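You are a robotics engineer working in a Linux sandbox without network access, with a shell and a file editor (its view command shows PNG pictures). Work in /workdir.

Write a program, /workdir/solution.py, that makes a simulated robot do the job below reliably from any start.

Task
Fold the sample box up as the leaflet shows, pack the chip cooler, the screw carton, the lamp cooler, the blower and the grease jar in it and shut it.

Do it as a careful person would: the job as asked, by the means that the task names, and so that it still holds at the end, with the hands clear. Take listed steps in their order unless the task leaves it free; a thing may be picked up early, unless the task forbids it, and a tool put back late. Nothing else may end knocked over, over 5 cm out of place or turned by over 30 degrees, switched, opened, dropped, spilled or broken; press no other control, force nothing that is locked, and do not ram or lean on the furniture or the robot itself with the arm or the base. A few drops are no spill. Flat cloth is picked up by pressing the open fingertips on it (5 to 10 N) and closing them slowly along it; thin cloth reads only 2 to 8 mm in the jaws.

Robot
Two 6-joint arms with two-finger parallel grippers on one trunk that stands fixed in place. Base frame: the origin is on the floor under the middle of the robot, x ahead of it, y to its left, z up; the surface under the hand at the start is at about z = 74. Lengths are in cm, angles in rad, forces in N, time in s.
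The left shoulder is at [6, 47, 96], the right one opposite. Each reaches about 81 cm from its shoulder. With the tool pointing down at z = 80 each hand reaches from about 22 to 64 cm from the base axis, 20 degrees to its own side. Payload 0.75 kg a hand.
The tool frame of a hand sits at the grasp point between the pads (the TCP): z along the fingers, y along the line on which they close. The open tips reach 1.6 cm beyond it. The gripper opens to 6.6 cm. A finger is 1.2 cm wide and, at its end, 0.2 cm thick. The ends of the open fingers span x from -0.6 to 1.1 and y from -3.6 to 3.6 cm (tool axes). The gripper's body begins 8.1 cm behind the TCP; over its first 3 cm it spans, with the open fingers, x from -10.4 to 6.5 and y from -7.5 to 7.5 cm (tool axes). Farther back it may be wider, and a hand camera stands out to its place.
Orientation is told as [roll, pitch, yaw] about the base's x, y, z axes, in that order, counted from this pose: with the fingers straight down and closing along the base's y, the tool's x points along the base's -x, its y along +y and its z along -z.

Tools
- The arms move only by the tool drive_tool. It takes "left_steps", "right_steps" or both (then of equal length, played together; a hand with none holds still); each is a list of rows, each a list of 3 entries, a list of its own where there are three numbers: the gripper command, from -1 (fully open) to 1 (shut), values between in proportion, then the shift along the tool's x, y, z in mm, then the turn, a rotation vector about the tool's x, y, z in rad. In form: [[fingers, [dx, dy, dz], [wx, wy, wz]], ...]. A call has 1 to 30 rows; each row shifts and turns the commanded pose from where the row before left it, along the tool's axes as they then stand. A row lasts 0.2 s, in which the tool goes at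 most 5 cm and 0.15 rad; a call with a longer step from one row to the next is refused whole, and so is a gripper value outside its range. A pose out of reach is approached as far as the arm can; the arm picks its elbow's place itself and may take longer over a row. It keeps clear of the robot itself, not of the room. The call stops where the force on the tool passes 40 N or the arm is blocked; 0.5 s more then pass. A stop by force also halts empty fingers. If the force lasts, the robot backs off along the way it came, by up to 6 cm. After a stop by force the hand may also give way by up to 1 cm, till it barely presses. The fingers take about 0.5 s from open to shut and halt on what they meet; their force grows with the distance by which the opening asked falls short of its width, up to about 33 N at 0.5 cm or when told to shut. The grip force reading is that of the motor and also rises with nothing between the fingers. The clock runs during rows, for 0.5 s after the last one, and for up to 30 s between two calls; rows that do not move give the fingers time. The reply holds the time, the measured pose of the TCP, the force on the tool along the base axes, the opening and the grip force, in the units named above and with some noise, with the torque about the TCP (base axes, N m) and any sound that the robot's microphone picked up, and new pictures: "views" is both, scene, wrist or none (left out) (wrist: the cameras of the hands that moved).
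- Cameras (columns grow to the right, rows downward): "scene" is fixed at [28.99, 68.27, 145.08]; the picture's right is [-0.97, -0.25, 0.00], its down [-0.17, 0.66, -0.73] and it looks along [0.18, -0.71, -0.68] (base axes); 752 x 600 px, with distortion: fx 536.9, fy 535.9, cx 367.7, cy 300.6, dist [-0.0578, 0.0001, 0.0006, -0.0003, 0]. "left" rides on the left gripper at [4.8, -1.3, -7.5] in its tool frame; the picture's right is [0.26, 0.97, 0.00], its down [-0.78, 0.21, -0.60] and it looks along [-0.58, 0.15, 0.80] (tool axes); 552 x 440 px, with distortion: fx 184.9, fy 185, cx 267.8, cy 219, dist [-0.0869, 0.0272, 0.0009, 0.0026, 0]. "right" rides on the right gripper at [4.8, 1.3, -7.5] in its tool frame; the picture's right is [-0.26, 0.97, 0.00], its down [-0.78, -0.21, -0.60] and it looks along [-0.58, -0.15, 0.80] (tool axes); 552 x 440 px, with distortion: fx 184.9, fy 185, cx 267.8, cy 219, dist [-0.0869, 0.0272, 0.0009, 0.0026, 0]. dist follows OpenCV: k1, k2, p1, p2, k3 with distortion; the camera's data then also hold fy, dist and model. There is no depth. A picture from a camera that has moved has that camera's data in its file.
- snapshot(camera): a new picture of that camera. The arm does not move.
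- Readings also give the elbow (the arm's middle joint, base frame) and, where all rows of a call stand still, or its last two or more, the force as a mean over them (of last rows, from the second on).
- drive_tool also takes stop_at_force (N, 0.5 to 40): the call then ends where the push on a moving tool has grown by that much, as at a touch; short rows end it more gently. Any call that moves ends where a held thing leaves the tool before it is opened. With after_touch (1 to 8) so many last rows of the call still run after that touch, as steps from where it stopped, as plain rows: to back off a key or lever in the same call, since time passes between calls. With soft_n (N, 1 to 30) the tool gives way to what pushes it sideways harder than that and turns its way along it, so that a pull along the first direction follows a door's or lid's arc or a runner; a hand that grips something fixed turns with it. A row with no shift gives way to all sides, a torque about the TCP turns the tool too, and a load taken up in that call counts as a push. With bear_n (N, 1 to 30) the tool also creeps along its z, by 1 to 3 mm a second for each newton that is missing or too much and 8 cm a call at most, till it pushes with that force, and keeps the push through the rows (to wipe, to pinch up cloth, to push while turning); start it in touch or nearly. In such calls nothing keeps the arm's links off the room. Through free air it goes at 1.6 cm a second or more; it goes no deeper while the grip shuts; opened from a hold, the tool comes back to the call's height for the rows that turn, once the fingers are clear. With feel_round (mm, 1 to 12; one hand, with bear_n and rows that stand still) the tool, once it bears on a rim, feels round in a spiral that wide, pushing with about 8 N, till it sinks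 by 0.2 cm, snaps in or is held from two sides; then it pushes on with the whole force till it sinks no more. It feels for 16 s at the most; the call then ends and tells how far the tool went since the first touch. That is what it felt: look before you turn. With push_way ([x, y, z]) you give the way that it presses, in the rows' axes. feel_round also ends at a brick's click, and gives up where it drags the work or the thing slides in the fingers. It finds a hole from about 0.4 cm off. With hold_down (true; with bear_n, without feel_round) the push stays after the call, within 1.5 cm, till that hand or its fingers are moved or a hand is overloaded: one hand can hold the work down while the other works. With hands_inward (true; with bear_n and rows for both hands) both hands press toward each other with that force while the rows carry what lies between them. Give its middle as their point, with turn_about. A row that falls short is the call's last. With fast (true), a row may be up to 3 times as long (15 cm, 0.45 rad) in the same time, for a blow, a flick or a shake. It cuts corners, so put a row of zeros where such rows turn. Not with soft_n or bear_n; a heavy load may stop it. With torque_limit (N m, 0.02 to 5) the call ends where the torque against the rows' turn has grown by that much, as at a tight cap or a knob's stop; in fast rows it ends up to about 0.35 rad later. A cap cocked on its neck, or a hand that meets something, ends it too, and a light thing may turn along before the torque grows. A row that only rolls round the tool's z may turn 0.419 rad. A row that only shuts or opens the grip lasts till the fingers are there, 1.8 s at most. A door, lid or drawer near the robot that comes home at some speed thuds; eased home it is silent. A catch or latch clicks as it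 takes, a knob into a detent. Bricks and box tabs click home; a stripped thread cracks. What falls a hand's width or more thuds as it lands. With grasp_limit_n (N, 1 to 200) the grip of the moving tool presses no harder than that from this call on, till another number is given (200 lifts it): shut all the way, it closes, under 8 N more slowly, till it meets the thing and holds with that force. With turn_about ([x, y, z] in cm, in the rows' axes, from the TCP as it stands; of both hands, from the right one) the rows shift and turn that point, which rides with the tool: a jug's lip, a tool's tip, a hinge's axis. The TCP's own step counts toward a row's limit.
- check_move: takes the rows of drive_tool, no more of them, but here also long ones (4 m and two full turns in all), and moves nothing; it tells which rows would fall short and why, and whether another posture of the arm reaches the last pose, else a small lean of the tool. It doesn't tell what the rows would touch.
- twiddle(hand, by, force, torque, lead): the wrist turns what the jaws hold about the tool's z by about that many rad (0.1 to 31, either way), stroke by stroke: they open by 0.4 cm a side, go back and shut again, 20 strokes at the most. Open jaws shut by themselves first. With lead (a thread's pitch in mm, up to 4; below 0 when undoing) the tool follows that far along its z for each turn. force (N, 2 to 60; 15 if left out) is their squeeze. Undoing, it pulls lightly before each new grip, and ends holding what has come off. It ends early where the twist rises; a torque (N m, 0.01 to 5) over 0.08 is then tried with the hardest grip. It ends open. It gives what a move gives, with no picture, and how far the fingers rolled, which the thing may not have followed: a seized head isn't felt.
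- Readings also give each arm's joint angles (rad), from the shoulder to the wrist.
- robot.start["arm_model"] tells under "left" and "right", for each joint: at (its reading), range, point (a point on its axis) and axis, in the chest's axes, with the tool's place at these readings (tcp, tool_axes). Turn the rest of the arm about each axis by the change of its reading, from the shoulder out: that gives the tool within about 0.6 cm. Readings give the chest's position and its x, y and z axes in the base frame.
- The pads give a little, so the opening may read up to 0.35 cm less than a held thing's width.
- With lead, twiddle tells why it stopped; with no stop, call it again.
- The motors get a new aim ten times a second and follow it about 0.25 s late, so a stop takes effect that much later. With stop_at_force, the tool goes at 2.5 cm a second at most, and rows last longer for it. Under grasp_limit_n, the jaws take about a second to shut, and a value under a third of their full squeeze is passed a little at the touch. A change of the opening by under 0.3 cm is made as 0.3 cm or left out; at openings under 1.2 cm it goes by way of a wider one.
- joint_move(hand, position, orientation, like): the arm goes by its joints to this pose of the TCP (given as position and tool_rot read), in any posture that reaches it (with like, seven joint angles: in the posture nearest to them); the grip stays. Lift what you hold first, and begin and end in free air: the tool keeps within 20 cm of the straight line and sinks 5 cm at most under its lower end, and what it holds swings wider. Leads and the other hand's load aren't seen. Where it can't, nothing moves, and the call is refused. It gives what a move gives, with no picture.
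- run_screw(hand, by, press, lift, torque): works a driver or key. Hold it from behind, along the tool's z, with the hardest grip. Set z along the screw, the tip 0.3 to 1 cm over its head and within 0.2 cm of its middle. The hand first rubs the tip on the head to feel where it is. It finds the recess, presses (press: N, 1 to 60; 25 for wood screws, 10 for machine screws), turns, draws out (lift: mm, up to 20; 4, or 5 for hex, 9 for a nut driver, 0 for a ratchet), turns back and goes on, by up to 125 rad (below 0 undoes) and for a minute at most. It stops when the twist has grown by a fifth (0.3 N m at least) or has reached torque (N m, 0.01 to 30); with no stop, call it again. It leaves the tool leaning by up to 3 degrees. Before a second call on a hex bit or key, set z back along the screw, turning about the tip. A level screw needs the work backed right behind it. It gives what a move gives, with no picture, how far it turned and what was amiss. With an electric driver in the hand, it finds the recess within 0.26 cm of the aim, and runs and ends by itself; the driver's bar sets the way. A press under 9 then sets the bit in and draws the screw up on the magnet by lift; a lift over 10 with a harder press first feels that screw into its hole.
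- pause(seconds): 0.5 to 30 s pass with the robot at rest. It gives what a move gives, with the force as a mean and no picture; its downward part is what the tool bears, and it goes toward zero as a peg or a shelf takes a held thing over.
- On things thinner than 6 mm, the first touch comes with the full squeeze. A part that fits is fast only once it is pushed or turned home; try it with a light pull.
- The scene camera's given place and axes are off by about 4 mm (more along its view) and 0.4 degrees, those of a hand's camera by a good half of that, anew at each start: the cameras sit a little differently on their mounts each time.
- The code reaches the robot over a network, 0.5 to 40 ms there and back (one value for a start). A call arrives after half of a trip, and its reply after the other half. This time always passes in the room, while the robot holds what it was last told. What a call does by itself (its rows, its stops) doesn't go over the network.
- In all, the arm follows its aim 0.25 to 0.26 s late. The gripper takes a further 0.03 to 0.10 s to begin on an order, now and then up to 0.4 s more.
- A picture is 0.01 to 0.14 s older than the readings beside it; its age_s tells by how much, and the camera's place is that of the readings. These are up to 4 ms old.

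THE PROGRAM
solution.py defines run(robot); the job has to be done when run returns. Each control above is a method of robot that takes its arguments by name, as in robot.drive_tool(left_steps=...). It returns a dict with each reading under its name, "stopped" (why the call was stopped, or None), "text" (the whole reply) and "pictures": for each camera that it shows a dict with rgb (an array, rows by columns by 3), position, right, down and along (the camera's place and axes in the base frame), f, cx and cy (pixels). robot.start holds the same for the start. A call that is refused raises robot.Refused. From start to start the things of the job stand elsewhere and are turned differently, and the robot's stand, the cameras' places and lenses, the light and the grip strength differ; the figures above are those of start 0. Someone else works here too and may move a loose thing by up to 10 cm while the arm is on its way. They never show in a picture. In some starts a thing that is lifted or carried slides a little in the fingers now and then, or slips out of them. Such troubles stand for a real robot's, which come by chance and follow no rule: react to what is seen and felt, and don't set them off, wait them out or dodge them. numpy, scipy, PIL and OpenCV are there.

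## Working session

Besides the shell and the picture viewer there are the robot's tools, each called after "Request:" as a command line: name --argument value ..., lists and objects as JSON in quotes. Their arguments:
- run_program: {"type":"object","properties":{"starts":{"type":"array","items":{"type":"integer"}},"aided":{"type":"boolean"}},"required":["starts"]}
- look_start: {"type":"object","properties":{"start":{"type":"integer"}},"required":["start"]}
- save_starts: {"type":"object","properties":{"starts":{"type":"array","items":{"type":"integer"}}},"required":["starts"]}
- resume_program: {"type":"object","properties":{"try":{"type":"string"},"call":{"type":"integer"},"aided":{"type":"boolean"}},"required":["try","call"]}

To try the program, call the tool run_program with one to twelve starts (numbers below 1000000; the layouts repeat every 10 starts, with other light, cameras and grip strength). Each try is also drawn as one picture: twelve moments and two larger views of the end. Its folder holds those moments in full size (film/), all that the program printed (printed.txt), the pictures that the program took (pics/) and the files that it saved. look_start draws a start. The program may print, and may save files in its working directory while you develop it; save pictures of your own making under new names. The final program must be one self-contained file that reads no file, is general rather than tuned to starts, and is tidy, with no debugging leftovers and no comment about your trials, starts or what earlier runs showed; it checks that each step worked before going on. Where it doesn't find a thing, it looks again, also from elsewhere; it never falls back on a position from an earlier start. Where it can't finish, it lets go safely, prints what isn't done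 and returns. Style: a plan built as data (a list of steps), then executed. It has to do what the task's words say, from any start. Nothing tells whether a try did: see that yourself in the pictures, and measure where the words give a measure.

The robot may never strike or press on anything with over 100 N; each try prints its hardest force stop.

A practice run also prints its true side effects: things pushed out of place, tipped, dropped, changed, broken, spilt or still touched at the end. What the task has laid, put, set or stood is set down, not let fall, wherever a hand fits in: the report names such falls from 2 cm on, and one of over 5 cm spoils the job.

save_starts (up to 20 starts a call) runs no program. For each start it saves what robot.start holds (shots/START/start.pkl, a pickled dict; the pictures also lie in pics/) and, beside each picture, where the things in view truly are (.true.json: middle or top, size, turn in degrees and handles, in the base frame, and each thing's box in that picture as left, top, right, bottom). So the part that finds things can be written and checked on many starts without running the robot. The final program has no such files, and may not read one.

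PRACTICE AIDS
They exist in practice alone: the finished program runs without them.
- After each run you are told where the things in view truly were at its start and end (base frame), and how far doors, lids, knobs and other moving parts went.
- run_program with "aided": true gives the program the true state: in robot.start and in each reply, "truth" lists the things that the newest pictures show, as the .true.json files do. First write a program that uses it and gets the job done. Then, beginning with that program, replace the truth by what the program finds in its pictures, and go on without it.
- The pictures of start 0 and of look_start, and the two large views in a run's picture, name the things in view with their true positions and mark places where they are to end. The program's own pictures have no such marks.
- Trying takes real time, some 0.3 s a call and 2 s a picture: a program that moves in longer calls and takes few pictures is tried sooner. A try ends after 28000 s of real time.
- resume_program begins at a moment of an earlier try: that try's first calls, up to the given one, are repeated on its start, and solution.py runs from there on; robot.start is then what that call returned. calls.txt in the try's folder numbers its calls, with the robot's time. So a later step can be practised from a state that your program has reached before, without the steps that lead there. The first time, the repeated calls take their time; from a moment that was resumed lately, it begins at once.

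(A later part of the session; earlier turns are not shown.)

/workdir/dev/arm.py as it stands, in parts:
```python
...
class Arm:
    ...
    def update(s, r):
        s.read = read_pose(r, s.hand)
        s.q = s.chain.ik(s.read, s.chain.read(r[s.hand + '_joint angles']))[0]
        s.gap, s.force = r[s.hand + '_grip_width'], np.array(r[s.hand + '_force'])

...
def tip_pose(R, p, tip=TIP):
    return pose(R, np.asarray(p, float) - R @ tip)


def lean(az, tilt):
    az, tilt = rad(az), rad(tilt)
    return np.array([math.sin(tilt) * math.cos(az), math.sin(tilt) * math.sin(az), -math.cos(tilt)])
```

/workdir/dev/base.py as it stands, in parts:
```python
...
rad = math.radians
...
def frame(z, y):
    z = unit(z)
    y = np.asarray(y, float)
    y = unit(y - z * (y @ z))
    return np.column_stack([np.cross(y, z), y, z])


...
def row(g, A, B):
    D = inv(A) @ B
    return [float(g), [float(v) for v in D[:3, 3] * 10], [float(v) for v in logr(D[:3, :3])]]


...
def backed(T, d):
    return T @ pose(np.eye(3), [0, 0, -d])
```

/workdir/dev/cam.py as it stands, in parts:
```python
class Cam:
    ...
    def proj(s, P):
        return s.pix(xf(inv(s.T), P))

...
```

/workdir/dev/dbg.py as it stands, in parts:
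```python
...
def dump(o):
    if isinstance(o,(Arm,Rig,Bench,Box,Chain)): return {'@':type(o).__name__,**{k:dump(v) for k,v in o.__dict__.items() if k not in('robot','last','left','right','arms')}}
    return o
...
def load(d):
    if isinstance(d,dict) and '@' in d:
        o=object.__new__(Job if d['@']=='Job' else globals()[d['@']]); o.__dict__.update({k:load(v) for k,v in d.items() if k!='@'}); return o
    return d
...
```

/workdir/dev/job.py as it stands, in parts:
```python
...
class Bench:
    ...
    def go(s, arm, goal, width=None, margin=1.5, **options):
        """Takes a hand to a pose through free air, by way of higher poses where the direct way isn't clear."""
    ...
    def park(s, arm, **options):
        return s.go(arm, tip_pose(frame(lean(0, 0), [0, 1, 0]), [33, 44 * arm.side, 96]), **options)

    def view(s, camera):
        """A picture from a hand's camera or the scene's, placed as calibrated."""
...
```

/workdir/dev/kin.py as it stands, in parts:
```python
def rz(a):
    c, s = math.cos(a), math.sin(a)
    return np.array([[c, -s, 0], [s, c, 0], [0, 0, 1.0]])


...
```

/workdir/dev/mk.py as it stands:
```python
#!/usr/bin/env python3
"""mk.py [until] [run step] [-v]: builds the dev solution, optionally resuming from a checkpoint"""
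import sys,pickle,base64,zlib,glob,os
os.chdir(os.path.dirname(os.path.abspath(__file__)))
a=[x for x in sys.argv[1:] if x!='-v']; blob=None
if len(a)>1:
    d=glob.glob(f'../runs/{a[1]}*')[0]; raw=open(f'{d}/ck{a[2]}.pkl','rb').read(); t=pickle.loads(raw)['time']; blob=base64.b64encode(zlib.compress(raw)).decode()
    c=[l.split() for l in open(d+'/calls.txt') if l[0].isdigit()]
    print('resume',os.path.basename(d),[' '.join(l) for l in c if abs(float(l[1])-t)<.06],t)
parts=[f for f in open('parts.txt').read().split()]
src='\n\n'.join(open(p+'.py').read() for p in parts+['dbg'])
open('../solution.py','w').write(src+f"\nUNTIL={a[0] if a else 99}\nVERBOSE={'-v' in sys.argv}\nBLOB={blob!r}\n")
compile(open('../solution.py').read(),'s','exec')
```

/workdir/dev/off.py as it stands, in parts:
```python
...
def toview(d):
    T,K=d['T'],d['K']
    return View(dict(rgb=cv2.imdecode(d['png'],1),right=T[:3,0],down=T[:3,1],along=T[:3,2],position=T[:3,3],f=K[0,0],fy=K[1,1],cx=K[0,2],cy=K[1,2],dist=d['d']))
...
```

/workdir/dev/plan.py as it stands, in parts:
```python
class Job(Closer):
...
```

View /tmp/m.png

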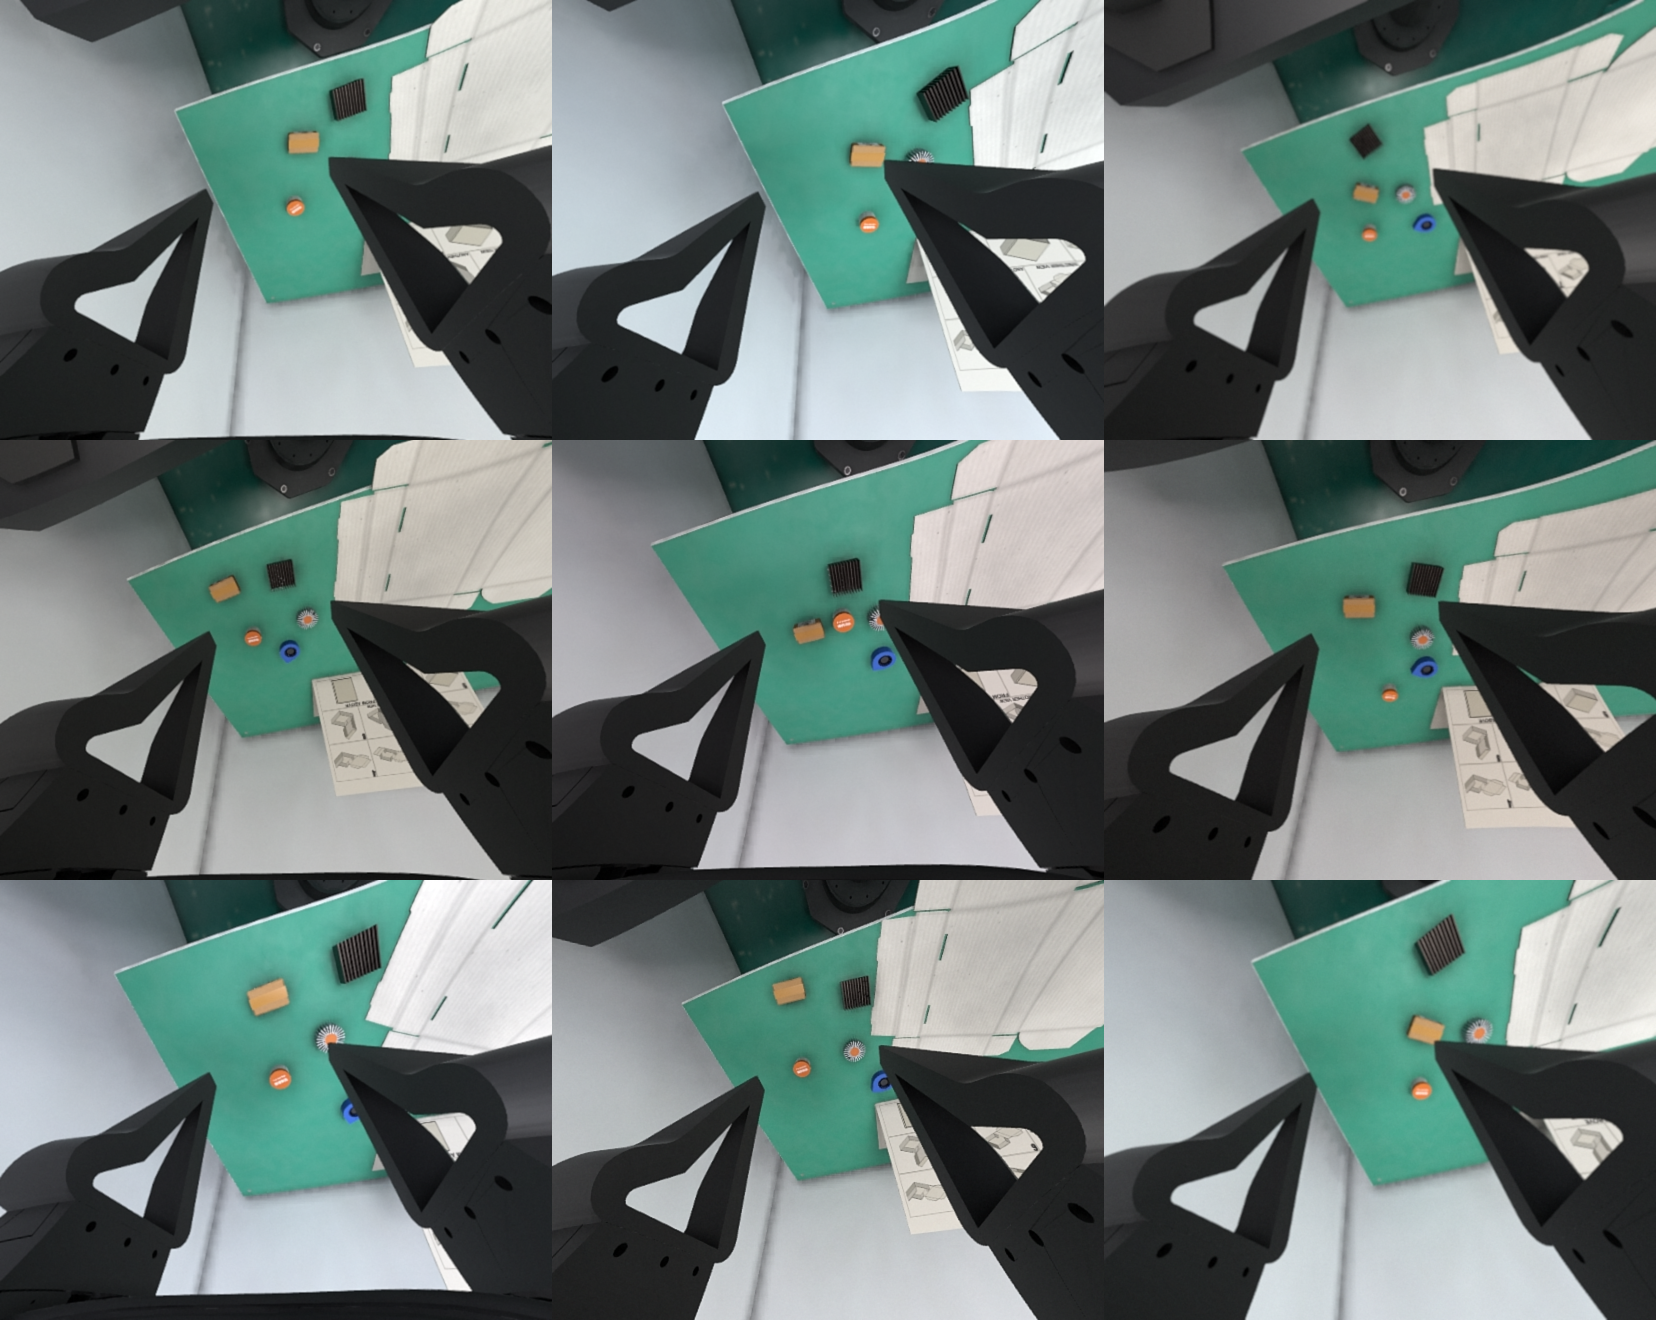

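```bash
cd /workdir/dev; cat > exp.py <<'E'
def item_shots(s):
    D=[]
    def keep(tag,v):
        D.append(dict(tag=tag,png=cv2.imencode('.png',v.rgb)[1],T=v.T,K=v.K,d=v.d,truth={t['name']:t for t in s.rig.robot.lasttruth['truth']}))
    keep('scene',s.view('scene'))
    truth=dict(D[0]['truth']); arm=s.right
    for p,roll in (((46,-28,98),0),((46,-22,98),90)):
        s.go(arm,tip_pose(frame(lean(0,0),lean(90+roll,90)),p),rest=1); keep('over',s.view('right')); truth.update(D[-1]['truth'])
    for n in ('screw carton','chip cooler','lamp cooler','blower','grease jar'):
        p=np.array([*truth[n]['centre'][:2],74.5]); az=math.degrees(math.atan2(p[1]+47,p[0]-6)); tilt=10 if p[0]<52 else 25
        T=tip_pose(frame(lean(az,tilt),lean(az+90,90)),p)
        s.go(arm,backed(T,8),rest=1); keep(n,s.view('right'))
    s.park(arm); keep('scene',s.view('scene'))
    pickle.dump(D,open('items.pkl','wb'))
Job.item_shots=item_shots
PLAN=[('survey',),('item_shots',)]
E
cp parts.txt parts.bak; echo "$(cat parts.bak) exp" > parts.txt; ./mk.py 2; cp parts.bak parts.txt
```

```text
(no output)
```

Request:
run_program --starts '[0,2,3,4,5,6,7,8,9,11]' --aided true

```text
start 0: the program ran to its end; ended at 126 s after 60 calls; force stops 0; side effects: none; picture: runs/075_start0/film.png
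truly, at the start (base frame, cm): sample box middle [41.3, 3.5, 74.1], turned 4.0 degrees; chip cooler middle [34.8, -24.4, 75.2], turned -83.0 degrees; sample box inside top [41.3, 3.7, 74.3], turned 4.0 degrees; screw carton middle [39.9, -33.1, 75.1], turned -101.0 degrees; lamp cooler middle [47.6, -24.3, 75.2], turned -84.0 degrees; blower middle [55.8, -20.5, 75.0], turned -103.0 degrees; grease jar middle [53.2, -37.1, 75.4], turned -64.0 degrees; sample box left side middle [28.6, 2.6, 74.1], turned to 0.0 degrees (shut 90.0, open 0.0); sample box front wall middle [42.1, -7.7, 74.1], turned to -0.0 degrees (shut 90.0, open 0.0); sample box left front ear middle [29.4, -8.6, 74.1], turned to -0.0 degrees (shut 90.0, open 0.0); sample box back wall middle [40.6, 14.7, 74.1], turned to -0.0 degrees (shut 90.0, open 0.0); sample box left back ear middle [27.9, 13.8, 74.1], turned to 0.0 degrees (shut 90.0, open 0.0); sample box wall top middle [42.3, -10.6, 74.1], turned to -0.0 degrees (shut 90.0, open 0.0); sample box inner wall middle [42.5, -13.4, 74.1], turned to -0.0 degrees (shut 90.0, open 0.0); sample box right side middle [54.0, 4.4, 74.1], turned to 0.0 degrees (shut 90.0, open 0.0); sample box right front ear middle [54.8, -6.9, 74.1], turned to -0.0 degrees (shut 90.0, open 0.0)
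truly, at the end (base frame, cm): sample box middle [41.3, 3.5, 74.1], turned 4.0 degrees; chip cooler middle [34.8, -24.4, 75.2], turned -83.0 degrees; sample box inside top [41.3, 3.7, 74.3], turned 4.0 degrees; screw carton middle [39.9, -33.1, 75.1], turned -101.0 degrees; lamp cooler middle [47.6, -24.3, 75.2], turned -84.0 degrees; blower middle [55.8, -20.5, 75.0], turned -103.0 degrees; grease jar middle [53.2, -37.1, 75.4], turned -64.0 degrees; sample box lid flap middle [39.1, 35.6, 74.1], turned to 0.0 degrees (shut 90.0, open 0.0); sample box lid middle [39.8, 25.4, 74.1], turned to 0.0 degrees (shut 90.0, open 0.0); sample box left lid wing middle [28.2, 24.9, 74.1], turned to 0.0 degrees (shut 90.0, open 0.0); sample box right lid wing middle [51.5, 26.5, 74.1], turned to 0.0 degrees (shut 90.0, open 0.0); sample box back wall middle [40.6, 14.7, 74.1], turned to -0.0 degrees (shut 90.0, open 0.0); sample box left back ear middle [27.9, 13.8, 74.1], turned to 0.0 degrees (shut 90.0, open 0.0); sample box inner wall middle [42.5, -13.4, 74.1], turned to -0.0 degrees (shut 90.0, open 0.0); sample box wall top middle [42.3, -10.6, 74.1], turned to -0.0 degrees (shut 90.0, open 0.0); sample box right back ear middle [53.2, 15.5, 74.1], turned to 0.0 degrees (shut 90.0, open 0.0)
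truly, parts that move: sample box left side turns from 90 (shut) to 0 (open) degrees: 0 at the start, 0 to 0 on the way, 0 at the end; sample box front wall turns from 90 (shut) to 0 (open) degrees: -0 at the start, -0 to -0 on the way, -0 at the end; sample box left front ear turns from 90 (shut) to 0 (open) degrees: -0 at the start, -0 to -0 on the way, -0 at the end; sample box back wall turns from 90 (shut) to 0 (open) degrees: -0 at the start, -0 to -0 on the way, -0 at the end; sample box left back ear turns from 90 (shut) to 0 (open) degrees: 0 at the start, 0 to 0 on the way, 0 at the end; sample box wall top turns from 90 (shut) to 0 (open) degrees: -0 at the start, -0 to -0 on the way, -0 at the end; sample box inner wall turns from 90 (shut) to 0 (open) degrees: -0 at the start, -0 to -0 on the way, -0 at the end; sample box right side turns from 90 (shut) to 0 (open) degrees: 0 at the start, 0 to 0 on the way, 0 at the end

start 2: the program ran to its end; ended at 128 s after 61 calls; force stops 0; side effects: none; picture: runs/075_start2/film.png
truly, at the start (base frame, cm): sample box middle [45.5, 3.9, 74.1], turned 0.0 degrees; chip cooler middle [34.9, -27.6, 75.2], turned -71.0 degrees; sample box inside top [45.5, 4.0, 74.3], turned 0.0 degrees; screw carton middle [46.1, -31.2, 75.1], turned -122.0 degrees; lamp cooler middle [48.9, -22.2, 75.2], turned -76.0 degrees; blower middle [59.6, -18.5, 75.0], turned -126.0 degrees; grease jar middle [57.7, -33.8, 75.4], turned -109.0 degrees; sample box left side middle [32.8, 3.9, 74.1], turned to 0.0 degrees (shut 90.0, open 0.0); sample box left back ear middle [32.9, 15.1, 74.1], turned to 0.0 degrees (shut 90.0, open 0.0); sample box left front ear middle [32.8, -7.4, 74.1], turned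 to -0.0 degrees (shut 90.0, open 0.0); sample box back wall middle [45.6, 15.1, 74.1], turned to -0.0 degrees (shut 90.0, open 0.0); sample box front wall middle [45.5, -7.4, 74.1], turned to -0.0 degrees (shut 90.0, open 0.0); sample box wall top middle [45.5, -10.3, 74.1], turned to -0.0 degrees (shut 90.0, open 0.0); sample box inner wall middle [45.5, -13.1, 74.1], turned to -0.0 degrees (shut 90.0, open 0.0); sample box left lid wing middle [33.9, 26.1, 74.1], turned to 0.0 degrees (shut 90.0, open 0.0); sample box right side middle [58.2, 3.8, 74.1], turned to 0.0 degrees (shut 90.0, open 0.0)
truly, at the end (base frame, cm): sample box middle [45.5, 3.9, 74.1], turned 0.0 degrees; chip cooler middle [34.9, -27.6, 75.2], turned -71.0 degrees; sample box inside top [45.5, 4.0, 74.3], turned 0.0 degrees; screw carton middle [46.1, -31.2, 75.1], turned -122.0 degrees; lamp cooler middle [48.9, -22.2, 75.2], turned -76.0 degrees; blower middle [59.6, -18.5, 75.0], turned -126.0 degrees; grease jar middle [57.7, -33.8, 75.4], turned -109.0 degrees; sample box lid flap middle [45.6, 36.0, 74.1], turned to 0.0 degrees (shut 90.0, open 0.0); sample box left lid wing middle [33.9, 26.1, 74.1], turned to 0.0 degrees (shut 90.0, open 0.0); sample box lid middle [45.6, 25.8, 74.1], turned to 0.0 degrees (shut 90.0, open 0.0); sample box left back ear middle [32.9, 15.1, 74.1], turned to 0.0 degrees (shut 90.0, open 0.0); sample box right lid wing middle [57.3, 26.1, 74.1], turned to 0.0 degrees (shut 90.0, open 0.0); sample box back wall middle [45.6, 15.1, 74.1], turned to -0.0 degrees (shut 90.0, open 0.0); sample box inner wall middle [45.5, -13.1, 74.1], turned to -0.0 degrees (shut 90.0, open 0.0); sample box wall top middle [45.5, -10.3, 74.1], turned to -0.0 degrees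 (shut 90.0, open 0.0); sample box left front ear middle [32.8, -7.4, 74.1], turned to -0.0 degrees (shut 90.0, open 0.0)
truly, parts that move: sample box left side turns from 90 (shut) to 0 (open) degrees: 0 at the start, 0 to 0 on the way, 0 at the end; sample box left back ear turns from 90 (shut) to 0 (open) degrees: 0 at the start, 0 to 0 on the way, 0 at the end; sample box left front ear turns from 90 (shut) to 0 (open) degrees: -0 at the start, -0 to -0 on the way, -0 at the end; sample box back wall turns from 90 (shut) to 0 (open) degrees: -0 at the start, -0 to -0 on the way, -0 at the end; sample box front wall turns from 90 (shut) to 0 (open) degrees: -0 at the start, -0 to -0 on the way, -0 at the end; sample box wall top turns from 90 (shut) to 0 (open) degrees: -0 at the start, -0 to -0 on the way, -0 at the end; sample box inner wall turns from 90 (shut) to 0 (open) degrees: -0 at the start, -0 to -0 on the way, -0 at the end; sample box left lid wing turns from 90 (shut) to 0 (open) degrees: 0 at the start, 0 to 0 on the way, 0 at the end

start 3: the program ran to its end; ended at 127 s after 61 calls; force stops 0; side effects: none; picture: runs/075_start3/film.png
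truly, at the start (base frame, cm): sample box middle [43.2, 5.6, 74.1], turned 6.0 degrees; chip cooler middle [33.5, -22.9, 75.2], turned -62.0 degrees; sample box inside top [43.2, 5.8, 74.3], turned 6.0 degrees; screw carton middle [35.7, -34.8, 75.1], turned -73.0 degrees; lamp cooler middle [47.2, -22.1, 75.2], turned -85.0 degrees; blower middle [55.6, -20.0, 75.0], turned -75.0 degrees; grease jar middle [54.6, -37.5, 75.4], turned -120.0 degrees; sample box left side middle [30.6, 4.4, 74.1], turned to 0.0 degrees (shut 90.0, open 0.0); sample box left front ear middle [31.7, -6.8, 74.1], turned to -0.0 degrees (shut 90.0, open 0.0); sample box left back ear middle [29.5, 15.5, 74.1], turned to 0.0 degrees (shut 90.0, open 0.0); sample box front wall middle [44.3, -5.6, 74.1], turned to -0.0 degrees (shut 90.0, open 0.0); sample box back wall middle [42.1, 16.8, 74.1], turned to -0.0 degrees (shut 90.0, open 0.0); sample box wall top middle [44.6, -8.5, 74.1], turned to -0.0 degrees (shut 90.0, open 0.0); sample box inner wall middle [44.9, -11.3, 74.1], turned to -0.0 degrees (shut 90.0, open 0.0); sample box left lid wing middle [29.4, 26.6, 74.1], turned to 0.0 degrees (shut 90.0, open 0.0); sample box lid middle [41.1, 27.4, 74.1], turned to 0.0 degrees (shut 90.0, open 0.0)
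truly, at the end (base frame, cm): sample box middle [43.2, 5.6, 74.1], turned 6.0 degrees; chip cooler middle [33.5, -22.9, 75.2], turned -62.0 degrees; sample box inside top [43.2, 5.8, 74.3], turned 6.0 degrees; screw carton middle [35.7, -34.8, 75.1], turned -73.0 degrees; lamp cooler middle [47.2, -22.1, 75.2], turned -85.0 degrees; blower middle [55.6, -20.0, 75.0], turned -75.0 degrees; grease jar middle [54.6, -37.5, 75.4], turned -120.0 degrees; sample box lid flap middle [40.1, 37.6, 74.1], turned to 0.0 degrees (shut 90.0, open 0.0); sample box left lid wing middle [29.4, 26.6, 74.1], turned to 0.0 degrees (shut 90.0, open 0.0); sample box lid middle [41.1, 27.4, 74.1], turned to 0.0 degrees (shut 90.0, open 0.0); sample box right lid wing middle [52.7, 28.9, 74.1], turned to 0.0 degrees (shut 90.0, open 0.0); sample box back wall middle [42.1, 16.8, 74.1], turned to -0.0 degrees (shut 90.0, open 0.0); sample box left back ear middle [29.5, 15.5, 74.1], turned to 0.0 degrees (shut 90.0, open 0.0); sample box right back ear middle [54.8, 17.9, 74.1], turned to 0.0 degrees (shut 90.0, open 0.0); sample box inner wall middle [44.9, -11.3, 74.1], turned to -0.0 degrees (shut 90.0, open 0.0); sample box left front ear middle [31.7, -6.8, 74.1], turned to -0.0 degrees (shut 90.0, open 0.0)
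truly, parts that move: sample box left side turns from 90 (shut) to 0 (open) degrees: 0 at the start, 0 to 0 on the way, 0 at the end; sample box left front ear turns from 90 (shut) to 0 (open) degrees: -0 at the start, -0 to -0 on the way, -0 at the end; sample box left back ear turns from 90 (shut) to 0 (open) degrees: 0 at the start, 0 to 0 on the way, 0 at the end; sample box front wall turns from 90 (shut) to 0 (open) degrees: -0 at the start, -0 to -0 on the way, -0 at the end; sample box back wall turns from 90 (shut) to 0 (open) degrees: -0 at the start, -0 to -0 on the way, -0 at the end; sample box wall top turns from 90 (shut) to 0 (open) degrees: -0 at the start, -0 to -0 on the way, -0 at the end; sample box inner wall turns from 90 (shut) to 0 (open) degrees: -0 at the start, -0 to -0 on the way, -0 at the end; sample box left lid wing turns from 90 (shut) to 0 (open) degrees: 0 at the start, 0 to 0 on the way, 0 at the end

start 4: the program ran to its end; ended at 116 s after 58 calls; force stops 0; side effects: none; picture: runs/075_start4/film.png
truly, at the start (base frame, cm): sample box middle [41.3, 7.0, 74.1], turned -9.0 degrees; chip cooler middle [37.5, -23.6, 75.2], turned -95.0 degrees; sample box inside top [41.3, 7.2, 74.3], turned -9.0 degrees; screw carton middle [36.5, -35.3, 75.1], turned -85.0 degrees; lamp cooler middle [48.1, -20.3, 75.2], turned -67.0 degrees; blower middle [55.9, -26.2, 75.0], turned -68.0 degrees; grease jar middle [48.8, -33.4, 75.4], turned -93.0 degrees; sample box left side middle [28.7, 8.9, 74.1], turned to 0.0 degrees (shut 90.0, open 0.0); sample box front wall middle [39.6, -4.1, 74.1], turned to -0.0 degrees (shut 90.0, open 0.0); sample box left front ear middle [27.0, -2.2, 74.1], turned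 to -0.0 degrees (shut 90.0, open 0.0); sample box wall top middle [39.1, -7.0, 74.1], turned to -0.0 degrees (shut 90.0, open 0.0); sample box inner wall middle [38.7, -9.8, 74.1], turned to -0.0 degrees (shut 90.0, open 0.0); sample box back wall middle [43.0, 18.1, 74.1], turned to -0.0 degrees (shut 90.0, open 0.0); sample box left back ear middle [30.5, 20.0, 74.1], turned to 0.0 degrees (shut 90.0, open 0.0); sample box right side middle [53.9, 5.0, 74.1], turned to 0.0 degrees (shut 90.0, open 0.0); sample box right front ear middle [52.1, -6.1, 74.1], turned to -0.0 degrees (shut 90.0, open 0.0)
truly, at the end (base frame, cm): sample box middle [41.3, 7.0, 74.1], turned -9.0 degrees; chip cooler middle [37.5, -23.6, 75.2], turned -95.0 degrees; sample box inside top [41.3, 7.2, 74.3], turned -9.0 degrees; screw carton middle [36.5, -35.3, 75.1], turned -85.0 degrees; lamp cooler middle [48.1, -20.3, 75.2], turned -67.0 degrees; blower middle [55.9, -26.2, 75.0], turned -68.0 degrees; grease jar middle [48.8, -33.4, 75.4], turned -93.0 degrees; sample box left lid wing middle [33.2, 30.8, 74.1], turned to 0.0 degrees (shut 90.0, open 0.0); sample box lid flap middle [46.2, 38.8, 74.1], turned to 0.0 degrees (shut 90.0, open 0.0); sample box lid middle [44.7, 28.7, 74.1], turned to 0.0 degrees (shut 90.0, open 0.0); sample box left back ear middle [30.5, 20.0, 74.1], turned to 0.0 degrees (shut 90.0, open 0.0); sample box back wall middle [43.0, 18.1, 74.1], turned to -0.0 degrees (shut 90.0, open 0.0); sample box right lid wing middle [56.3, 27.2, 74.1], turned to 0.0 degrees (shut 90.0, open 0.0); sample box inner wall middle [38.7, -9.8, 74.1], turned to -0.0 degrees (shut 90.0, open 0.0); sample box right back ear middle [55.6, 16.1, 74.1], turned to 0.0 degrees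 (shut 90.0, open 0.0); sample box left side middle [28.7, 8.9, 74.1], turned to 0.0 degrees (shut 90.0, open 0.0)
truly, parts that move: sample box left side turns from 90 (shut) to 0 (open) degrees: 0 at the start, 0 to 0 on the way, 0 at the end; sample box front wall turns from 90 (shut) to 0 (open) degrees: -0 at the start, -0 to -0 on the way, -0 at the end; sample box left front ear turns from 90 (shut) to 0 (open) degrees: -0 at the start, -0 to -0 on the way, -0 at the end; sample box wall top turns from 90 (shut) to 0 (open) degrees: -0 at the start, -0 to -0 on the way, -0 at the end; sample box inner wall turns from 90 (shut) to 0 (open) degrees: -0 at the start, -0 to -0 on the way, -0 at the end; sample box back wall turns from 90 (shut) to 0 (open) degrees: -0 at the start, -0 to -0 on the way, -0 at the end; sample box left back ear turns from 90 (shut) to 0 (open) degrees: 0 at the start, 0 to 0 on the way, 0 at the end; sample box right side turns from 90 (shut) to 0 (open) degrees: 0 at the start, 0 to 0 on the way, 0 at the end

start 5: the program ran to its end; ended at 119 s after 58 calls; force stops 0; side effects: none; picture: runs/075_start5/film.png
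truly, at the start (base frame, cm): sample box middle [44.3, 5.5, 74.1], turned -1.0 degrees; chip cooler middle [40.8, -25.3, 75.2], turned -91.0 degrees; sample box inside top [44.3, 5.7, 74.3], turned -1.0 degrees; screw carton middle [49.3, -33.8, 75.1], turned -88.0 degrees; lamp cooler middle [49.5, -19.9, 75.2], turned -71.0 degrees; blower middle [60.0, -19.5, 75.0], turned -92.0 degrees; grease jar middle [48.3, -26.9, 75.4], turned -87.0 degrees; sample box left side middle [31.6, 5.6, 74.1], turned to 0.0 degrees (shut 90.0, open 0.0); sample box left front ear middle [31.5, -5.6, 74.1], turned to -0.0 degrees (shut 90.0, open 0.0); sample box left back ear middle [31.8, 16.8, 74.1], turned to 0.0 degrees (shut 90.0, open 0.0); sample box inner wall middle [44.1, -11.5, 74.1], turned to -0.0 degrees (shut 90.0, open 0.0); sample box front wall middle [44.2, -5.7, 74.1], turned to -0.0 degrees (shut 90.0, open 0.0); sample box back wall middle [44.5, 16.7, 74.1], turned to -0.0 degrees (shut 90.0, open 0.0); sample box wall top middle [44.2, -8.6, 74.1], turned to -0.0 degrees (shut 90.0, open 0.0); sample box right side middle [57.0, 5.3, 74.1], turned to 0.0 degrees (shut 90.0, open 0.0); sample box left lid wing middle [32.9, 27.9, 74.1], turned to 0.0 degrees (shut 90.0, open 0.0)
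truly, at the end (base frame, cm): sample box middle [44.3, 5.5, 74.1], turned -1.0 degrees; chip cooler middle [40.8, -25.3, 75.2], turned -91.0 degrees; sample box inside top [44.3, 5.7, 74.3], turned -1.0 degrees; screw carton middle [49.3, -33.8, 75.1], turned -88.0 degrees; lamp cooler middle [49.5, -19.9, 75.2], turned -71.0 degrees; blower middle [60.0, -19.5, 75.0], turned -92.0 degrees; grease jar middle [48.3, -26.9, 75.4], turned -87.0 degrees; sample box lid flap middle [44.7, 37.7, 74.1], turned to 0.0 degrees (shut 90.0, open 0.0); sample box left lid wing middle [32.9, 27.9, 74.1], turned to 0.0 degrees (shut 90.0, open 0.0); sample box lid middle [44.6, 27.4, 74.1], turned to 0.0 degrees (shut 90.0, open 0.0); sample box left back ear middle [31.8, 16.8, 74.1], turned to 0.0 degrees (shut 90.0, open 0.0); sample box right lid wing middle [56.3, 27.6, 74.1], turned to 0.0 degrees (shut 90.0, open 0.0); sample box back wall middle [44.5, 16.7, 74.1], turned to -0.0 degrees (shut 90.0, open 0.0); sample box inner wall middle [44.1, -11.5, 74.1], turned to -0.0 degrees (shut 90.0, open 0.0); sample box right back ear middle [57.2, 16.5, 74.1], turned to 0.0 degrees (shut 90.0, open 0.0); sample box wall top middle [44.2, -8.6, 74.1], turned to -0.0 degrees (shut 90.0, open 0.0)
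truly, parts that move: sample box left side turns from 90 (shut) to 0 (open) degrees: 0 at the start, 0 to 0 on the way, 0 at the end; sample box left front ear turns from 90 (shut) to 0 (open) degrees: -0 at the start, -0 to -0 on the way, -0 at the end; sample box left back ear turns from 90 (shut) to 0 (open) degrees: 0 at the start, 0 to 0 on the way, 0 at the end; sample box inner wall turns from 90 (shut) to 0 (open) degrees: -0 at the start, -0 to -0 on the way, -0 at the end; sample box front wall turns from 90 (shut) to 0 (open) degrees: -0 at the start, -0 to -0 on the way, -0 at the end; sample box back wall turns from 90 (shut) to 0 (open) degrees: -0 at the start, -0 to -0 on the way, -0 at the end; sample box wall top turns from 90 (shut) to 0 (open) degrees: -0 at the start, -0 to -0 on the way, -0 at the end; sample box right side turns from 90 (shut) to 0 (open) degrees: 0 at the start, 0 to 0 on the way, 0 at the end

start 6: the program ran to its end; ended at 126 s after 60 calls; force stops 0; side effects: none; picture: runs/075_start6/film.png
truly, at the start (base frame, cm): sample box middle [46.0, 6.7, 74.1], turned -11.0 degrees; chip cooler middle [38.1, -25.0, 75.2], turned -96.0 degrees; sample box inside top [46.1, 6.9, 74.3], turned -11.0 degrees; screw carton middle [50.5, -34.7, 75.1], turned -117.0 degrees; lamp cooler middle [48.2, -24.3, 75.2], turned -84.0 degrees; blower middle [61.3, -17.0, 75.0], turned -97.0 degrees; grease jar middle [57.6, -36.2, 75.4], turned -120.0 degrees; sample box left side middle [33.6, 9.2, 74.1], turned to 0.0 degrees (shut 90.0, open 0.0); sample box left front ear middle [31.4, -1.8, 74.1], turned to -0.0 degrees (shut 90.0, open 0.0); sample box front wall middle [43.8, -4.3, 74.1], turned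 to -0.0 degrees (shut 90.0, open 0.0); sample box wall top middle [43.3, -7.1, 74.1], turned to -0.0 degrees (shut 90.0, open 0.0); sample box inner wall middle [42.7, -9.9, 74.1], turned to -0.0 degrees (shut 90.0, open 0.0); sample box left back ear middle [35.8, 20.2, 74.1], turned to 0.0 degrees (shut 90.0, open 0.0); sample box back wall middle [48.3, 17.7, 74.1], turned to -0.0 degrees (shut 90.0, open 0.0); sample box right side middle [58.5, 4.2, 74.1], turned to 0.0 degrees (shut 90.0, open 0.0); sample box right front ear middle [56.3, -6.8, 74.1], turned to -0.0 degrees (shut 90.0, open 0.0)
truly, at the end (base frame, cm): sample box middle [46.0, 6.7, 74.1], turned -11.0 degrees; chip cooler middle [38.1, -25.0, 75.2], turned -96.0 degrees; sample box inside top [46.1, 6.9, 74.3], turned -11.0 degrees; screw carton middle [50.5, -34.7, 75.1], turned -117.0 degrees; lamp cooler middle [48.2, -24.3, 75.2], turned -84.0 degrees; blower middle [61.3, -17.0, 75.0], turned -97.0 degrees; grease jar middle [57.6, -36.2, 75.4], turned -120.0 degrees; sample box left lid wing middle [39.0, 30.8, 74.1], turned to 0.0 degrees (shut 90.0, open 0.0); sample box lid flap middle [52.4, 38.3, 74.1], turned to 0.0 degrees (shut 90.0, open 0.0); sample box lid middle [50.4, 28.2, 74.1], turned to 0.0 degrees (shut 90.0, open 0.0); sample box left back ear middle [35.8, 20.2, 74.1], turned to 0.0 degrees (shut 90.0, open 0.0); sample box back wall middle [48.3, 17.7, 74.1], turned to -0.0 degrees (shut 90.0, open 0.0); sample box right lid wing middle [61.9, 26.2, 74.1], turned to 0.0 degrees (shut 90.0, open 0.0); sample box inner wall middle [42.7, -9.9, 74.1], turned to -0.0 degrees (shut 90.0, open 0.0); sample box left side middle [33.6, 9.2, 74.1], turned to 0.0 degrees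 (shut 90.0, open 0.0); sample box wall top middle [43.3, -7.1, 74.1], turned to -0.0 degrees (shut 90.0, open 0.0)
truly, parts that move: sample box left side turns from 90 (shut) to 0 (open) degrees: 0 at the start, 0 to 0 on the way, 0 at the end; sample box left front ear turns from 90 (shut) to 0 (open) degrees: -0 at the start, -0 to -0 on the way, -0 at the end; sample box front wall turns from 90 (shut) to 0 (open) degrees: -0 at the start, -0 to -0 on the way, -0 at the end; sample box wall top turns from 90 (shut) to 0 (open) degrees: -0 at the start, -0 to -0 on the way, -0 at the end; sample box inner wall turns from 90 (shut) to 0 (open) degrees: -0 at the start, -0 to -0 on the way, -0 at the end; sample box left back ear turns from 90 (shut) to 0 (open) degrees: 0 at the start, 0 to 0 on the way, 0 at the end; sample box back wall turns from 90 (shut) to 0 (open) degrees: -0 at the start, -0 to -0 on the way, -0 at the end; sample box right side turns from 90 (shut) to 0 (open) degrees: 0 at the start, 0 to 0 on the way, 0 at the end

start 7: the program ran to its end; ended at 136 s after 62 calls; force stops 0; side effects: none; picture: runs/075_start7/film.png
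truly, at the start (base frame, cm): sample box middle [47.7, 5.3, 74.1], turned -3.0 degrees; chip cooler middle [38.0, -20.7, 75.2], turned -107.0 degrees; sample box inside top [47.7, 5.5, 74.3], turned -3.0 degrees; screw carton middle [40.5, -32.7, 75.1], turned -101.0 degrees; lamp cooler middle [49.4, -21.7, 75.2], turned -74.0 degrees; blower middle [57.9, -20.9, 75.0], turned -125.0 degrees; grease jar middle [64.0, -30.4, 75.4], turned -112.0 degrees; sample box left side middle [35.0, 6.0, 74.1], turned to 0.0 degrees (shut 90.0, open 0.0); sample box left back ear middle [35.6, 17.2, 74.1], turned to 0.0 degrees (shut 90.0, open 0.0); sample box left front ear middle [34.4, -5.2, 74.1], turned to -0.0 degrees (shut 90.0, open 0.0); sample box back wall middle [48.3, 16.5, 74.1], turned to -0.0 degrees (shut 90.0, open 0.0); sample box front wall middle [47.1, -5.9, 74.1], turned to -0.0 degrees (shut 90.0, open 0.0); sample box left lid wing middle [37.3, 28.2, 74.1], turned to 0.0 degrees (shut 90.0, open 0.0); sample box wall top middle [46.9, -8.8, 74.1], turned to -0.0 degrees (shut 90.0, open 0.0); sample box inner wall middle [46.8, -11.6, 74.1], turned to -0.0 degrees (shut 90.0, open 0.0); sample box lid middle [48.9, 27.2, 74.1], turned to 0.0 degrees (shut 90.0, open 0.0)
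truly, at the end (base frame, cm): sample box middle [47.7, 5.3, 74.1], turned -3.0 degrees; chip cooler middle [38.0, -20.7, 75.2], turned -107.0 degrees; sample box inside top [47.7, 5.5, 74.3], turned -3.0 degrees; screw carton middle [40.5, -32.7, 75.1], turned -101.0 degrees; lamp cooler middle [49.4, -21.7, 75.2], turned -74.0 degrees; blower middle [57.9, -20.9, 75.0], turned -125.0 degrees; grease jar middle [64.0, -30.4, 75.4], turned -112.0 degrees; sample box left lid wing middle [37.3, 28.2, 74.1], turned to 0.0 degrees (shut 90.0, open 0.0); sample box lid flap middle [49.5, 37.4, 74.1], turned to 0.0 degrees (shut 90.0, open 0.0); sample box lid middle [48.9, 27.2, 74.1], turned to 0.0 degrees (shut 90.0, open 0.0); sample box left back ear middle [35.6, 17.2, 74.1], turned to 0.0 degrees (shut 90.0, open 0.0); sample box back wall middle [48.3, 16.5, 74.1], turned to -0.0 degrees (shut 90.0, open 0.0); sample box right lid wing middle [60.6, 26.9, 74.1], turned to 0.0 degrees (shut 90.0, open 0.0); sample box inner wall middle [46.8, -11.6, 74.1], turned to -0.0 degrees (shut 90.0, open 0.0); sample box wall top middle [46.9, -8.8, 74.1], turned to -0.0 degrees (shut 90.0, open 0.0); sample box left side middle [35.0, 6.0, 74.1], turned to 0.0 degrees (shut 90.0, open 0.0)
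truly, parts that move: sample box left side turns from 90 (shut) to 0 (open) degrees: 0 at the start, 0 to 0 on the way, 0 at the end; sample box left back ear turns from 90 (shut) to 0 (open) degrees: 0 at the start, 0 to 0 on the way, 0 at the end; sample box left front ear turns from 90 (shut) to 0 (open) degrees: -0 at the start, -0 to -0 on the way, -0 at the end; sample box back wall turns from 90 (shut) to 0 (open) degrees: -0 at the start, -0 to -0 on the way, -0 at the end; sample box front wall turns from 90 (shut) to 0 (open) degrees: -0 at the start, -0 to -0 on the way, -0 at the end; sample box left lid wing turns from 90 (shut) to 0 (open) degrees: 0 at the start, 0 to 0 on the way, 0 at the end; sample box wall top turns from 90 (shut) to 0 (open) degrees: -0 at the start, -0 to -0 on the way, -0 at the end; sample box inner wall turns from 90 (shut) to 0 (open) degrees: -0 at the start, -0 to -0 on the way, -0 at the end

start 8: the program ran to its end; ended at 125 s after 59 calls; force stops 0; side effects: none; picture: runs/075_start8/film.png
truly, at the start (base frame, cm): sample box middle [43.1, 4.1, 74.1], turned -23.0 degrees; chip cooler middle [35.2, -19.4, 75.2], turned -79.0 degrees; sample box inside top [43.1, 4.2, 74.3], turned -23.0 degrees; screw carton middle [37.5, -32.5, 75.1], turned -84.0 degrees; lamp cooler middle [45.8, -23.9, 75.2], turned -129.0 degrees; blower middle [62.5, -19.5, 75.0], turned -63.0 degrees; grease jar middle [51.0, -33.5, 75.4], turned -76.0 degrees; sample box front wall middle [38.7, -6.3, 74.1], turned to -0.0 degrees (shut 90.0, open 0.0); sample box left side middle [31.4, 9.0, 74.1], turned to 0.0 degrees (shut 90.0, open 0.0); sample box left front ear middle [27.0, -1.3, 74.1], turned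 to -0.0 degrees (shut 90.0, open 0.0); sample box wall top middle [37.6, -8.9, 74.1], turned to -0.0 degrees (shut 90.0, open 0.0); sample box inner wall middle [36.5, -11.5, 74.1], turned to -0.0 degrees (shut 90.0, open 0.0); sample box back wall middle [47.5, 14.4, 74.1], turned to -0.0 degrees (shut 90.0, open 0.0); sample box left back ear middle [35.7, 19.3, 74.1], turned to 0.0 degrees (shut 90.0, open 0.0); sample box right side middle [54.8, -0.9, 74.1], turned to 0.0 degrees (shut 90.0, open 0.0); sample box right front ear middle [50.4, -11.2, 74.1], turned to -0.0 degrees (shut 90.0, open 0.0)
truly, at the end (base frame, cm): sample box middle [43.1, 4.1, 74.1], turned -23.0 degrees; chip cooler middle [35.2, -19.4, 75.2], turned -79.0 degrees; sample box inside top [43.1, 4.2, 74.3], turned -23.0 degrees; screw carton middle [37.5, -32.5, 75.1], turned -84.0 degrees; lamp cooler middle [45.8, -23.9, 75.2], turned -129.0 degrees; blower middle [62.5, -19.5, 75.0], turned -63.0 degrees; grease jar middle [51.0, -33.5, 75.4], turned -76.0 degrees; sample box left lid wing middle [41.0, 29.1, 74.1], turned to 0.0 degrees (shut 90.0, open 0.0); sample box lid flap middle [55.6, 33.7, 74.1], turned to 0.0 degrees (shut 90.0, open 0.0); sample box left back ear middle [35.7, 19.3, 74.1], turned to 0.0 degrees (shut 90.0, open 0.0); sample box lid middle [51.6, 24.3, 74.1], turned to 0.0 degrees (shut 90.0, open 0.0); sample box inner wall middle [36.5, -11.5, 74.1], turned to -0.0 degrees (shut 90.0, open 0.0); sample box back wall middle [47.5, 14.4, 74.1], turned to -0.0 degrees (shut 90.0, open 0.0); sample box wall top middle [37.6, -8.9, 74.1], turned to -0.0 degrees (shut 90.0, open 0.0); sample box left side middle [31.4, 9.0, 74.1], turned to 0.0 degrees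 (shut 90.0, open 0.0); sample box right front ear middle [50.4, -11.2, 74.1], turned to -0.0 degrees (shut 90.0, open 0.0)
truly, parts that move: sample box front wall turns from 90 (shut) to 0 (open) degrees: -0 at the start, -0 to -0 on the way, -0 at the end; sample box left side turns from 90 (shut) to 0 (open) degrees: 0 at the start, 0 to 0 on the way, 0 at the end; sample box left front ear turns from 90 (shut) to 0 (open) degrees: -0 at the start, -0 to -0 on the way, -0 at the end; sample box wall top turns from 90 (shut) to 0 (open) degrees: -0 at the start, -0 to -0 on the way, -0 at the end; sample box inner wall turns from 90 (shut) to 0 (open) degrees: -0 at the start, -0 to -0 on the way, -0 at the end; sample box back wall turns from 90 (shut) to 0 (open) degrees: -0 at the start, -0 to -0 on the way, -0 at the end; sample box left back ear turns from 90 (shut) to 0 (open) degrees: 0 at the start, 0 to 0 on the way, 0 at the end; sample box right side turns from 90 (shut) to 0 (open) degrees: 0 at the start, 0 to 0 on the way, 0 at the end

start 9: the program ran to its end; ended at 140 s after 62 calls; force stops 0; side effects: none; picture: runs/075_start9/film.png
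truly, at the start (base frame, cm): sample box middle [42.6, 2.2, 74.1], turned -15.0 degrees; chip cooler middle [37.8, -20.7, 75.2], turned -95.0 degrees; sample box inside top [42.7, 2.4, 74.3], turned -15.0 degrees; screw carton middle [33.6, -32.4, 75.1], turned -96.0 degrees; lamp cooler middle [48.7, -23.3, 75.2], turned -96.0 degrees; blower middle [58.6, -18.1, 75.0], turned -102.0 degrees; grease jar middle [48.9, -35.5, 75.4], turned -87.0 degrees; sample box left side middle [30.3, 5.5, 74.1], turned to 0.0 degrees (shut 90.0, open 0.0); sample box left back ear middle [33.3, 16.3, 74.1], turned to 0.0 degrees (shut 90.0, open 0.0); sample box left front ear middle [27.4, -5.3, 74.1], turned to -0.0 degrees (shut 90.0, open 0.0); sample box back wall middle [45.6, 13.0, 74.1], turned to -0.0 degrees (shut 90.0, open 0.0); sample box front wall middle [39.7, -8.6, 74.1], turned to -0.0 degrees (shut 90.0, open 0.0); sample box wall top middle [38.9, -11.4, 74.1], turned to -0.0 degrees (shut 90.0, open 0.0); sample box inner wall middle [38.2, -14.2, 74.1], turned to -0.0 degrees (shut 90.0, open 0.0); sample box right side middle [54.9, -1.1, 74.1], turned to 0.0 degrees (shut 90.0, open 0.0); sample box left lid wing middle [37.2, 26.7, 74.1], turned to 0.0 degrees (shut 90.0, open 0.0)
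truly, at the end (base frame, cm): sample box middle [42.6, 2.2, 74.1], turned -15.0 degrees; chip cooler middle [37.8, -20.7, 75.2], turned -95.0 degrees; sample box inside top [42.7, 2.4, 74.3], turned -15.0 degrees; screw carton middle [33.6, -32.4, 75.1], turned -96.0 degrees; lamp cooler middle [48.7, -23.3, 75.2], turned -96.0 degrees; blower middle [58.6, -18.1, 75.0], turned -102.0 degrees; grease jar middle [48.9, -35.5, 75.4], turned -87.0 degrees; sample box left lid wing middle [37.2, 26.7, 74.1], turned to 0.0 degrees (shut 90.0, open 0.0); sample box lid flap middle [51.0, 33.3, 74.1], turned to 0.0 degrees (shut 90.0, open 0.0); sample box lid middle [48.3, 23.4, 74.1], turned to 0.0 degrees (shut 90.0, open 0.0); sample box left back ear middle [33.3, 16.3, 74.1], turned to 0.0 degrees (shut 90.0, open 0.0); sample box inner wall middle [38.2, -14.2, 74.1], turned to -0.0 degrees (shut 90.0, open 0.0); sample box wall top middle [38.9, -11.4, 74.1], turned to -0.0 degrees (shut 90.0, open 0.0); sample box back wall middle [45.6, 13.0, 74.1], turned to -0.0 degrees (shut 90.0, open 0.0); sample box right lid wing middle [59.7, 20.6, 74.1], turned to 0.0 degrees (shut 90.0, open 0.0); sample box front wall middle [39.7, -8.6, 74.1], turned to -0.0 degrees (shut 90.0, open 0.0)
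truly, parts that move: sample box left side turns from 90 (shut) to 0 (open) degrees: 0 at the start, 0 to 0 on the way, 0 at the end; sample box left back ear turns from 90 (shut) to 0 (open) degrees: 0 at the start, 0 to 0 on the way, 0 at the end; sample box left front ear turns from 90 (shut) to 0 (open) degrees: -0 at the start, -0 to -0 on the way, -0 at the end; sample box back wall turns from 90 (shut) to 0 (open) degrees: -0 at the start, -0 to -0 on the way, -0 at the end; sample box front wall turns from 90 (shut) to 0 (open) degrees: -0 at the start, -0 to -0 on the way, -0 at the end; sample box wall top turns from 90 (shut) to 0 (open) degrees: -0 at the start, -0 to -0 on the way, -0 at the end; sample box inner wall turns from 90 (shut) to 0 (open) degrees: -0 at the start, -0 to -0 on the way, -0 at the end; sample box right side turns from 90 (shut) to 0 (open) degrees: 0 at the start, 0 to 0 on the way, 0 at the end

start 11: the program ran to its end; ended at 135 s after 60 calls; force stops 0; side effects: none; picture: runs/075_start11/film.png
truly, at the start (base frame, cm): sample box middle [42.0, 3.9, 74.1], turned 13.0 degrees; chip cooler middle [36.5, -21.9, 75.2], turned -65.0 degrees; sample box inside top [42.0, 4.0, 74.3], turned 13.0 degrees; screw carton middle [42.6, -34.2, 75.1], turned -107.0 degrees; lamp cooler middle [46.3, -25.4, 75.2], turned -98.0 degrees; blower middle [60.3, -19.6, 75.0], turned -125.0 degrees; grease jar middle [57.0, -35.9, 75.4], turned -105.0 degrees; sample box left side middle [29.6, 1.0, 74.1], turned to 0.0 degrees (shut 90.0, open 0.0); sample box back wall middle [39.5, 14.8, 74.1], turned to -0.0 degrees (shut 90.0, open 0.0); sample box left back ear middle [27.1, 11.9, 74.1], turned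 to 0.0 degrees (shut 90.0, open 0.0); sample box front wall middle [44.5, -7.1, 74.1], turned to -0.0 degrees (shut 90.0, open 0.0); sample box left front ear middle [32.1, -9.9, 74.1], turned to -0.0 degrees (shut 90.0, open 0.0); sample box wall top middle [45.2, -9.9, 74.1], turned to -0.0 degrees (shut 90.0, open 0.0); sample box right side middle [54.4, 6.7, 74.1], turned to 0.0 degrees (shut 90.0, open 0.0); sample box lid middle [37.1, 25.3, 74.1], turned to -0.0 degrees (shut 90.0, open 0.0); sample box left lid wing middle [25.6, 23.0, 74.1], turned to 0.0 degrees (shut 90.0, open 0.0)
truly, at the end (base frame, cm): sample box middle [42.0, 3.9, 74.1], turned 13.0 degrees; chip cooler middle [36.5, -21.9, 75.2], turned -65.0 degrees; sample box inside top [42.0, 4.0, 74.3], turned 13.0 degrees; screw carton middle [42.6, -34.2, 75.1], turned -107.0 degrees; lamp cooler middle [46.3, -25.4, 75.2], turned -98.0 degrees; blower middle [60.3, -19.6, 75.0], turned -125.0 degrees; grease jar middle [57.0, -35.9, 75.4], turned -105.0 degrees; sample box lid flap middle [34.8, 35.2, 74.1], turned to 0.0 degrees (shut 90.0, open 0.0); sample box lid middle [37.1, 25.3, 74.1], turned to -0.0 degrees (shut 90.0, open 0.0); sample box right lid wing middle [48.4, 28.2, 74.1], turned to 0.0 degrees (shut 90.0, open 0.0); sample box left lid wing middle [25.6, 23.0, 74.1], turned to 0.0 degrees (shut 90.0, open 0.0); sample box back wall middle [39.5, 14.8, 74.1], turned to -0.0 degrees (shut 90.0, open 0.0); sample box right back ear middle [51.9, 17.6, 74.1], turned to 0.0 degrees (shut 90.0, open 0.0); sample box left back ear middle [27.1, 11.9, 74.1], turned to 0.0 degrees (shut 90.0, open 0.0); sample box inner wall middle [45.8, -12.6, 74.1], turned to -0.0 degrees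 (shut 90.0, open 0.0); sample box left front ear middle [32.1, -9.9, 74.1], turned to -0.0 degrees (shut 90.0, open 0.0)
truly, parts that move: sample box left side turns from 90 (shut) to 0 (open) degrees: 0 at the start, 0 to 0 on the way, 0 at the end; sample box back wall turns from 90 (shut) to 0 (open) degrees: -0 at the start, -0 to -0 on the way, -0 at the end; sample box left back ear turns from 90 (shut) to 0 (open) degrees: 0 at the start, 0 to 0 on the way, 0 at the end; sample box front wall turns from 90 (shut) to 0 (open) degrees: -0 at the start, -0 to -0 on the way, -0 at the end; sample box left front ear turns from 90 (shut) to 0 (open) degrees: -0 at the start, -0 to -0 on the way, -0 at the end; sample box wall top turns from 90 (shut) to 0 (open) degrees: -0 at the start, -0 to -0 on the way, -0 at the end; sample box right side turns from 90 (shut) to 0 (open) degrees: 0 at the start, 0 to 0 on the way, 0 at the end; sample box lid turns from 90 (shut) to 0 (open) degrees: -0 at the start, -0 to -0 on the way, -0 at the end
```

```bash
cd /workdir/dev; for k in 0 2 3 4 5 6 7 8 9 11; do grep survey ../runs/075_start$k/notes.txt | tail -1; done; cat > /tmp/a.py <<'E'
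import sys; sys.path.insert(0,'/workdir/dev')
from off import *
rows=[]
for k in (0,3,5,8,11):
    D=pickle.load(open(f'/workdir/runs/075_start{k}/items.pkl','rb')); row=[]
    for d in D[3:8]:
        v=toview(d); t=d['truth'][d['tag']]; c=np.array(t['centre']); c[2]=t['foot_top_z'][1]
        g=np.mgrid[-4:4:280j,-4:4:280j]; P=c+np.stack([g[1],-g[0],0*g[0]],-1)@rz(rad(t['yaw'])).T
        uv=v.proj(P).astype(np.float32); im=cv2.remap(v.rgb,uv[...,0],uv[...,1],cv2.INTER_CUBIC)
        sx,sy=np.array(t['size'][:2])*35/2; cv2.rectangle(im,(int(140-sx),int(140-sy)),(int(140+sx),int(140+sy)),(255,0,255),1)
        row.append(im)
    rows.append(np.hstack(row))
Image.fromarray(np.vstack(rows)).save('/tmp/m.png')
E
python3 /tmp/a.py
```

```text
105 survey [8, 8] True
106 survey [8, 8] True
105 survey [8, 8] True
95 survey [8, 8] True
98 survey [8, 8] True
104 survey [8, 8] True
115 survey [8, 8] True
103 survey [8, 8] True
119 survey [8, 8] True
113 survey [8, 8] True
```

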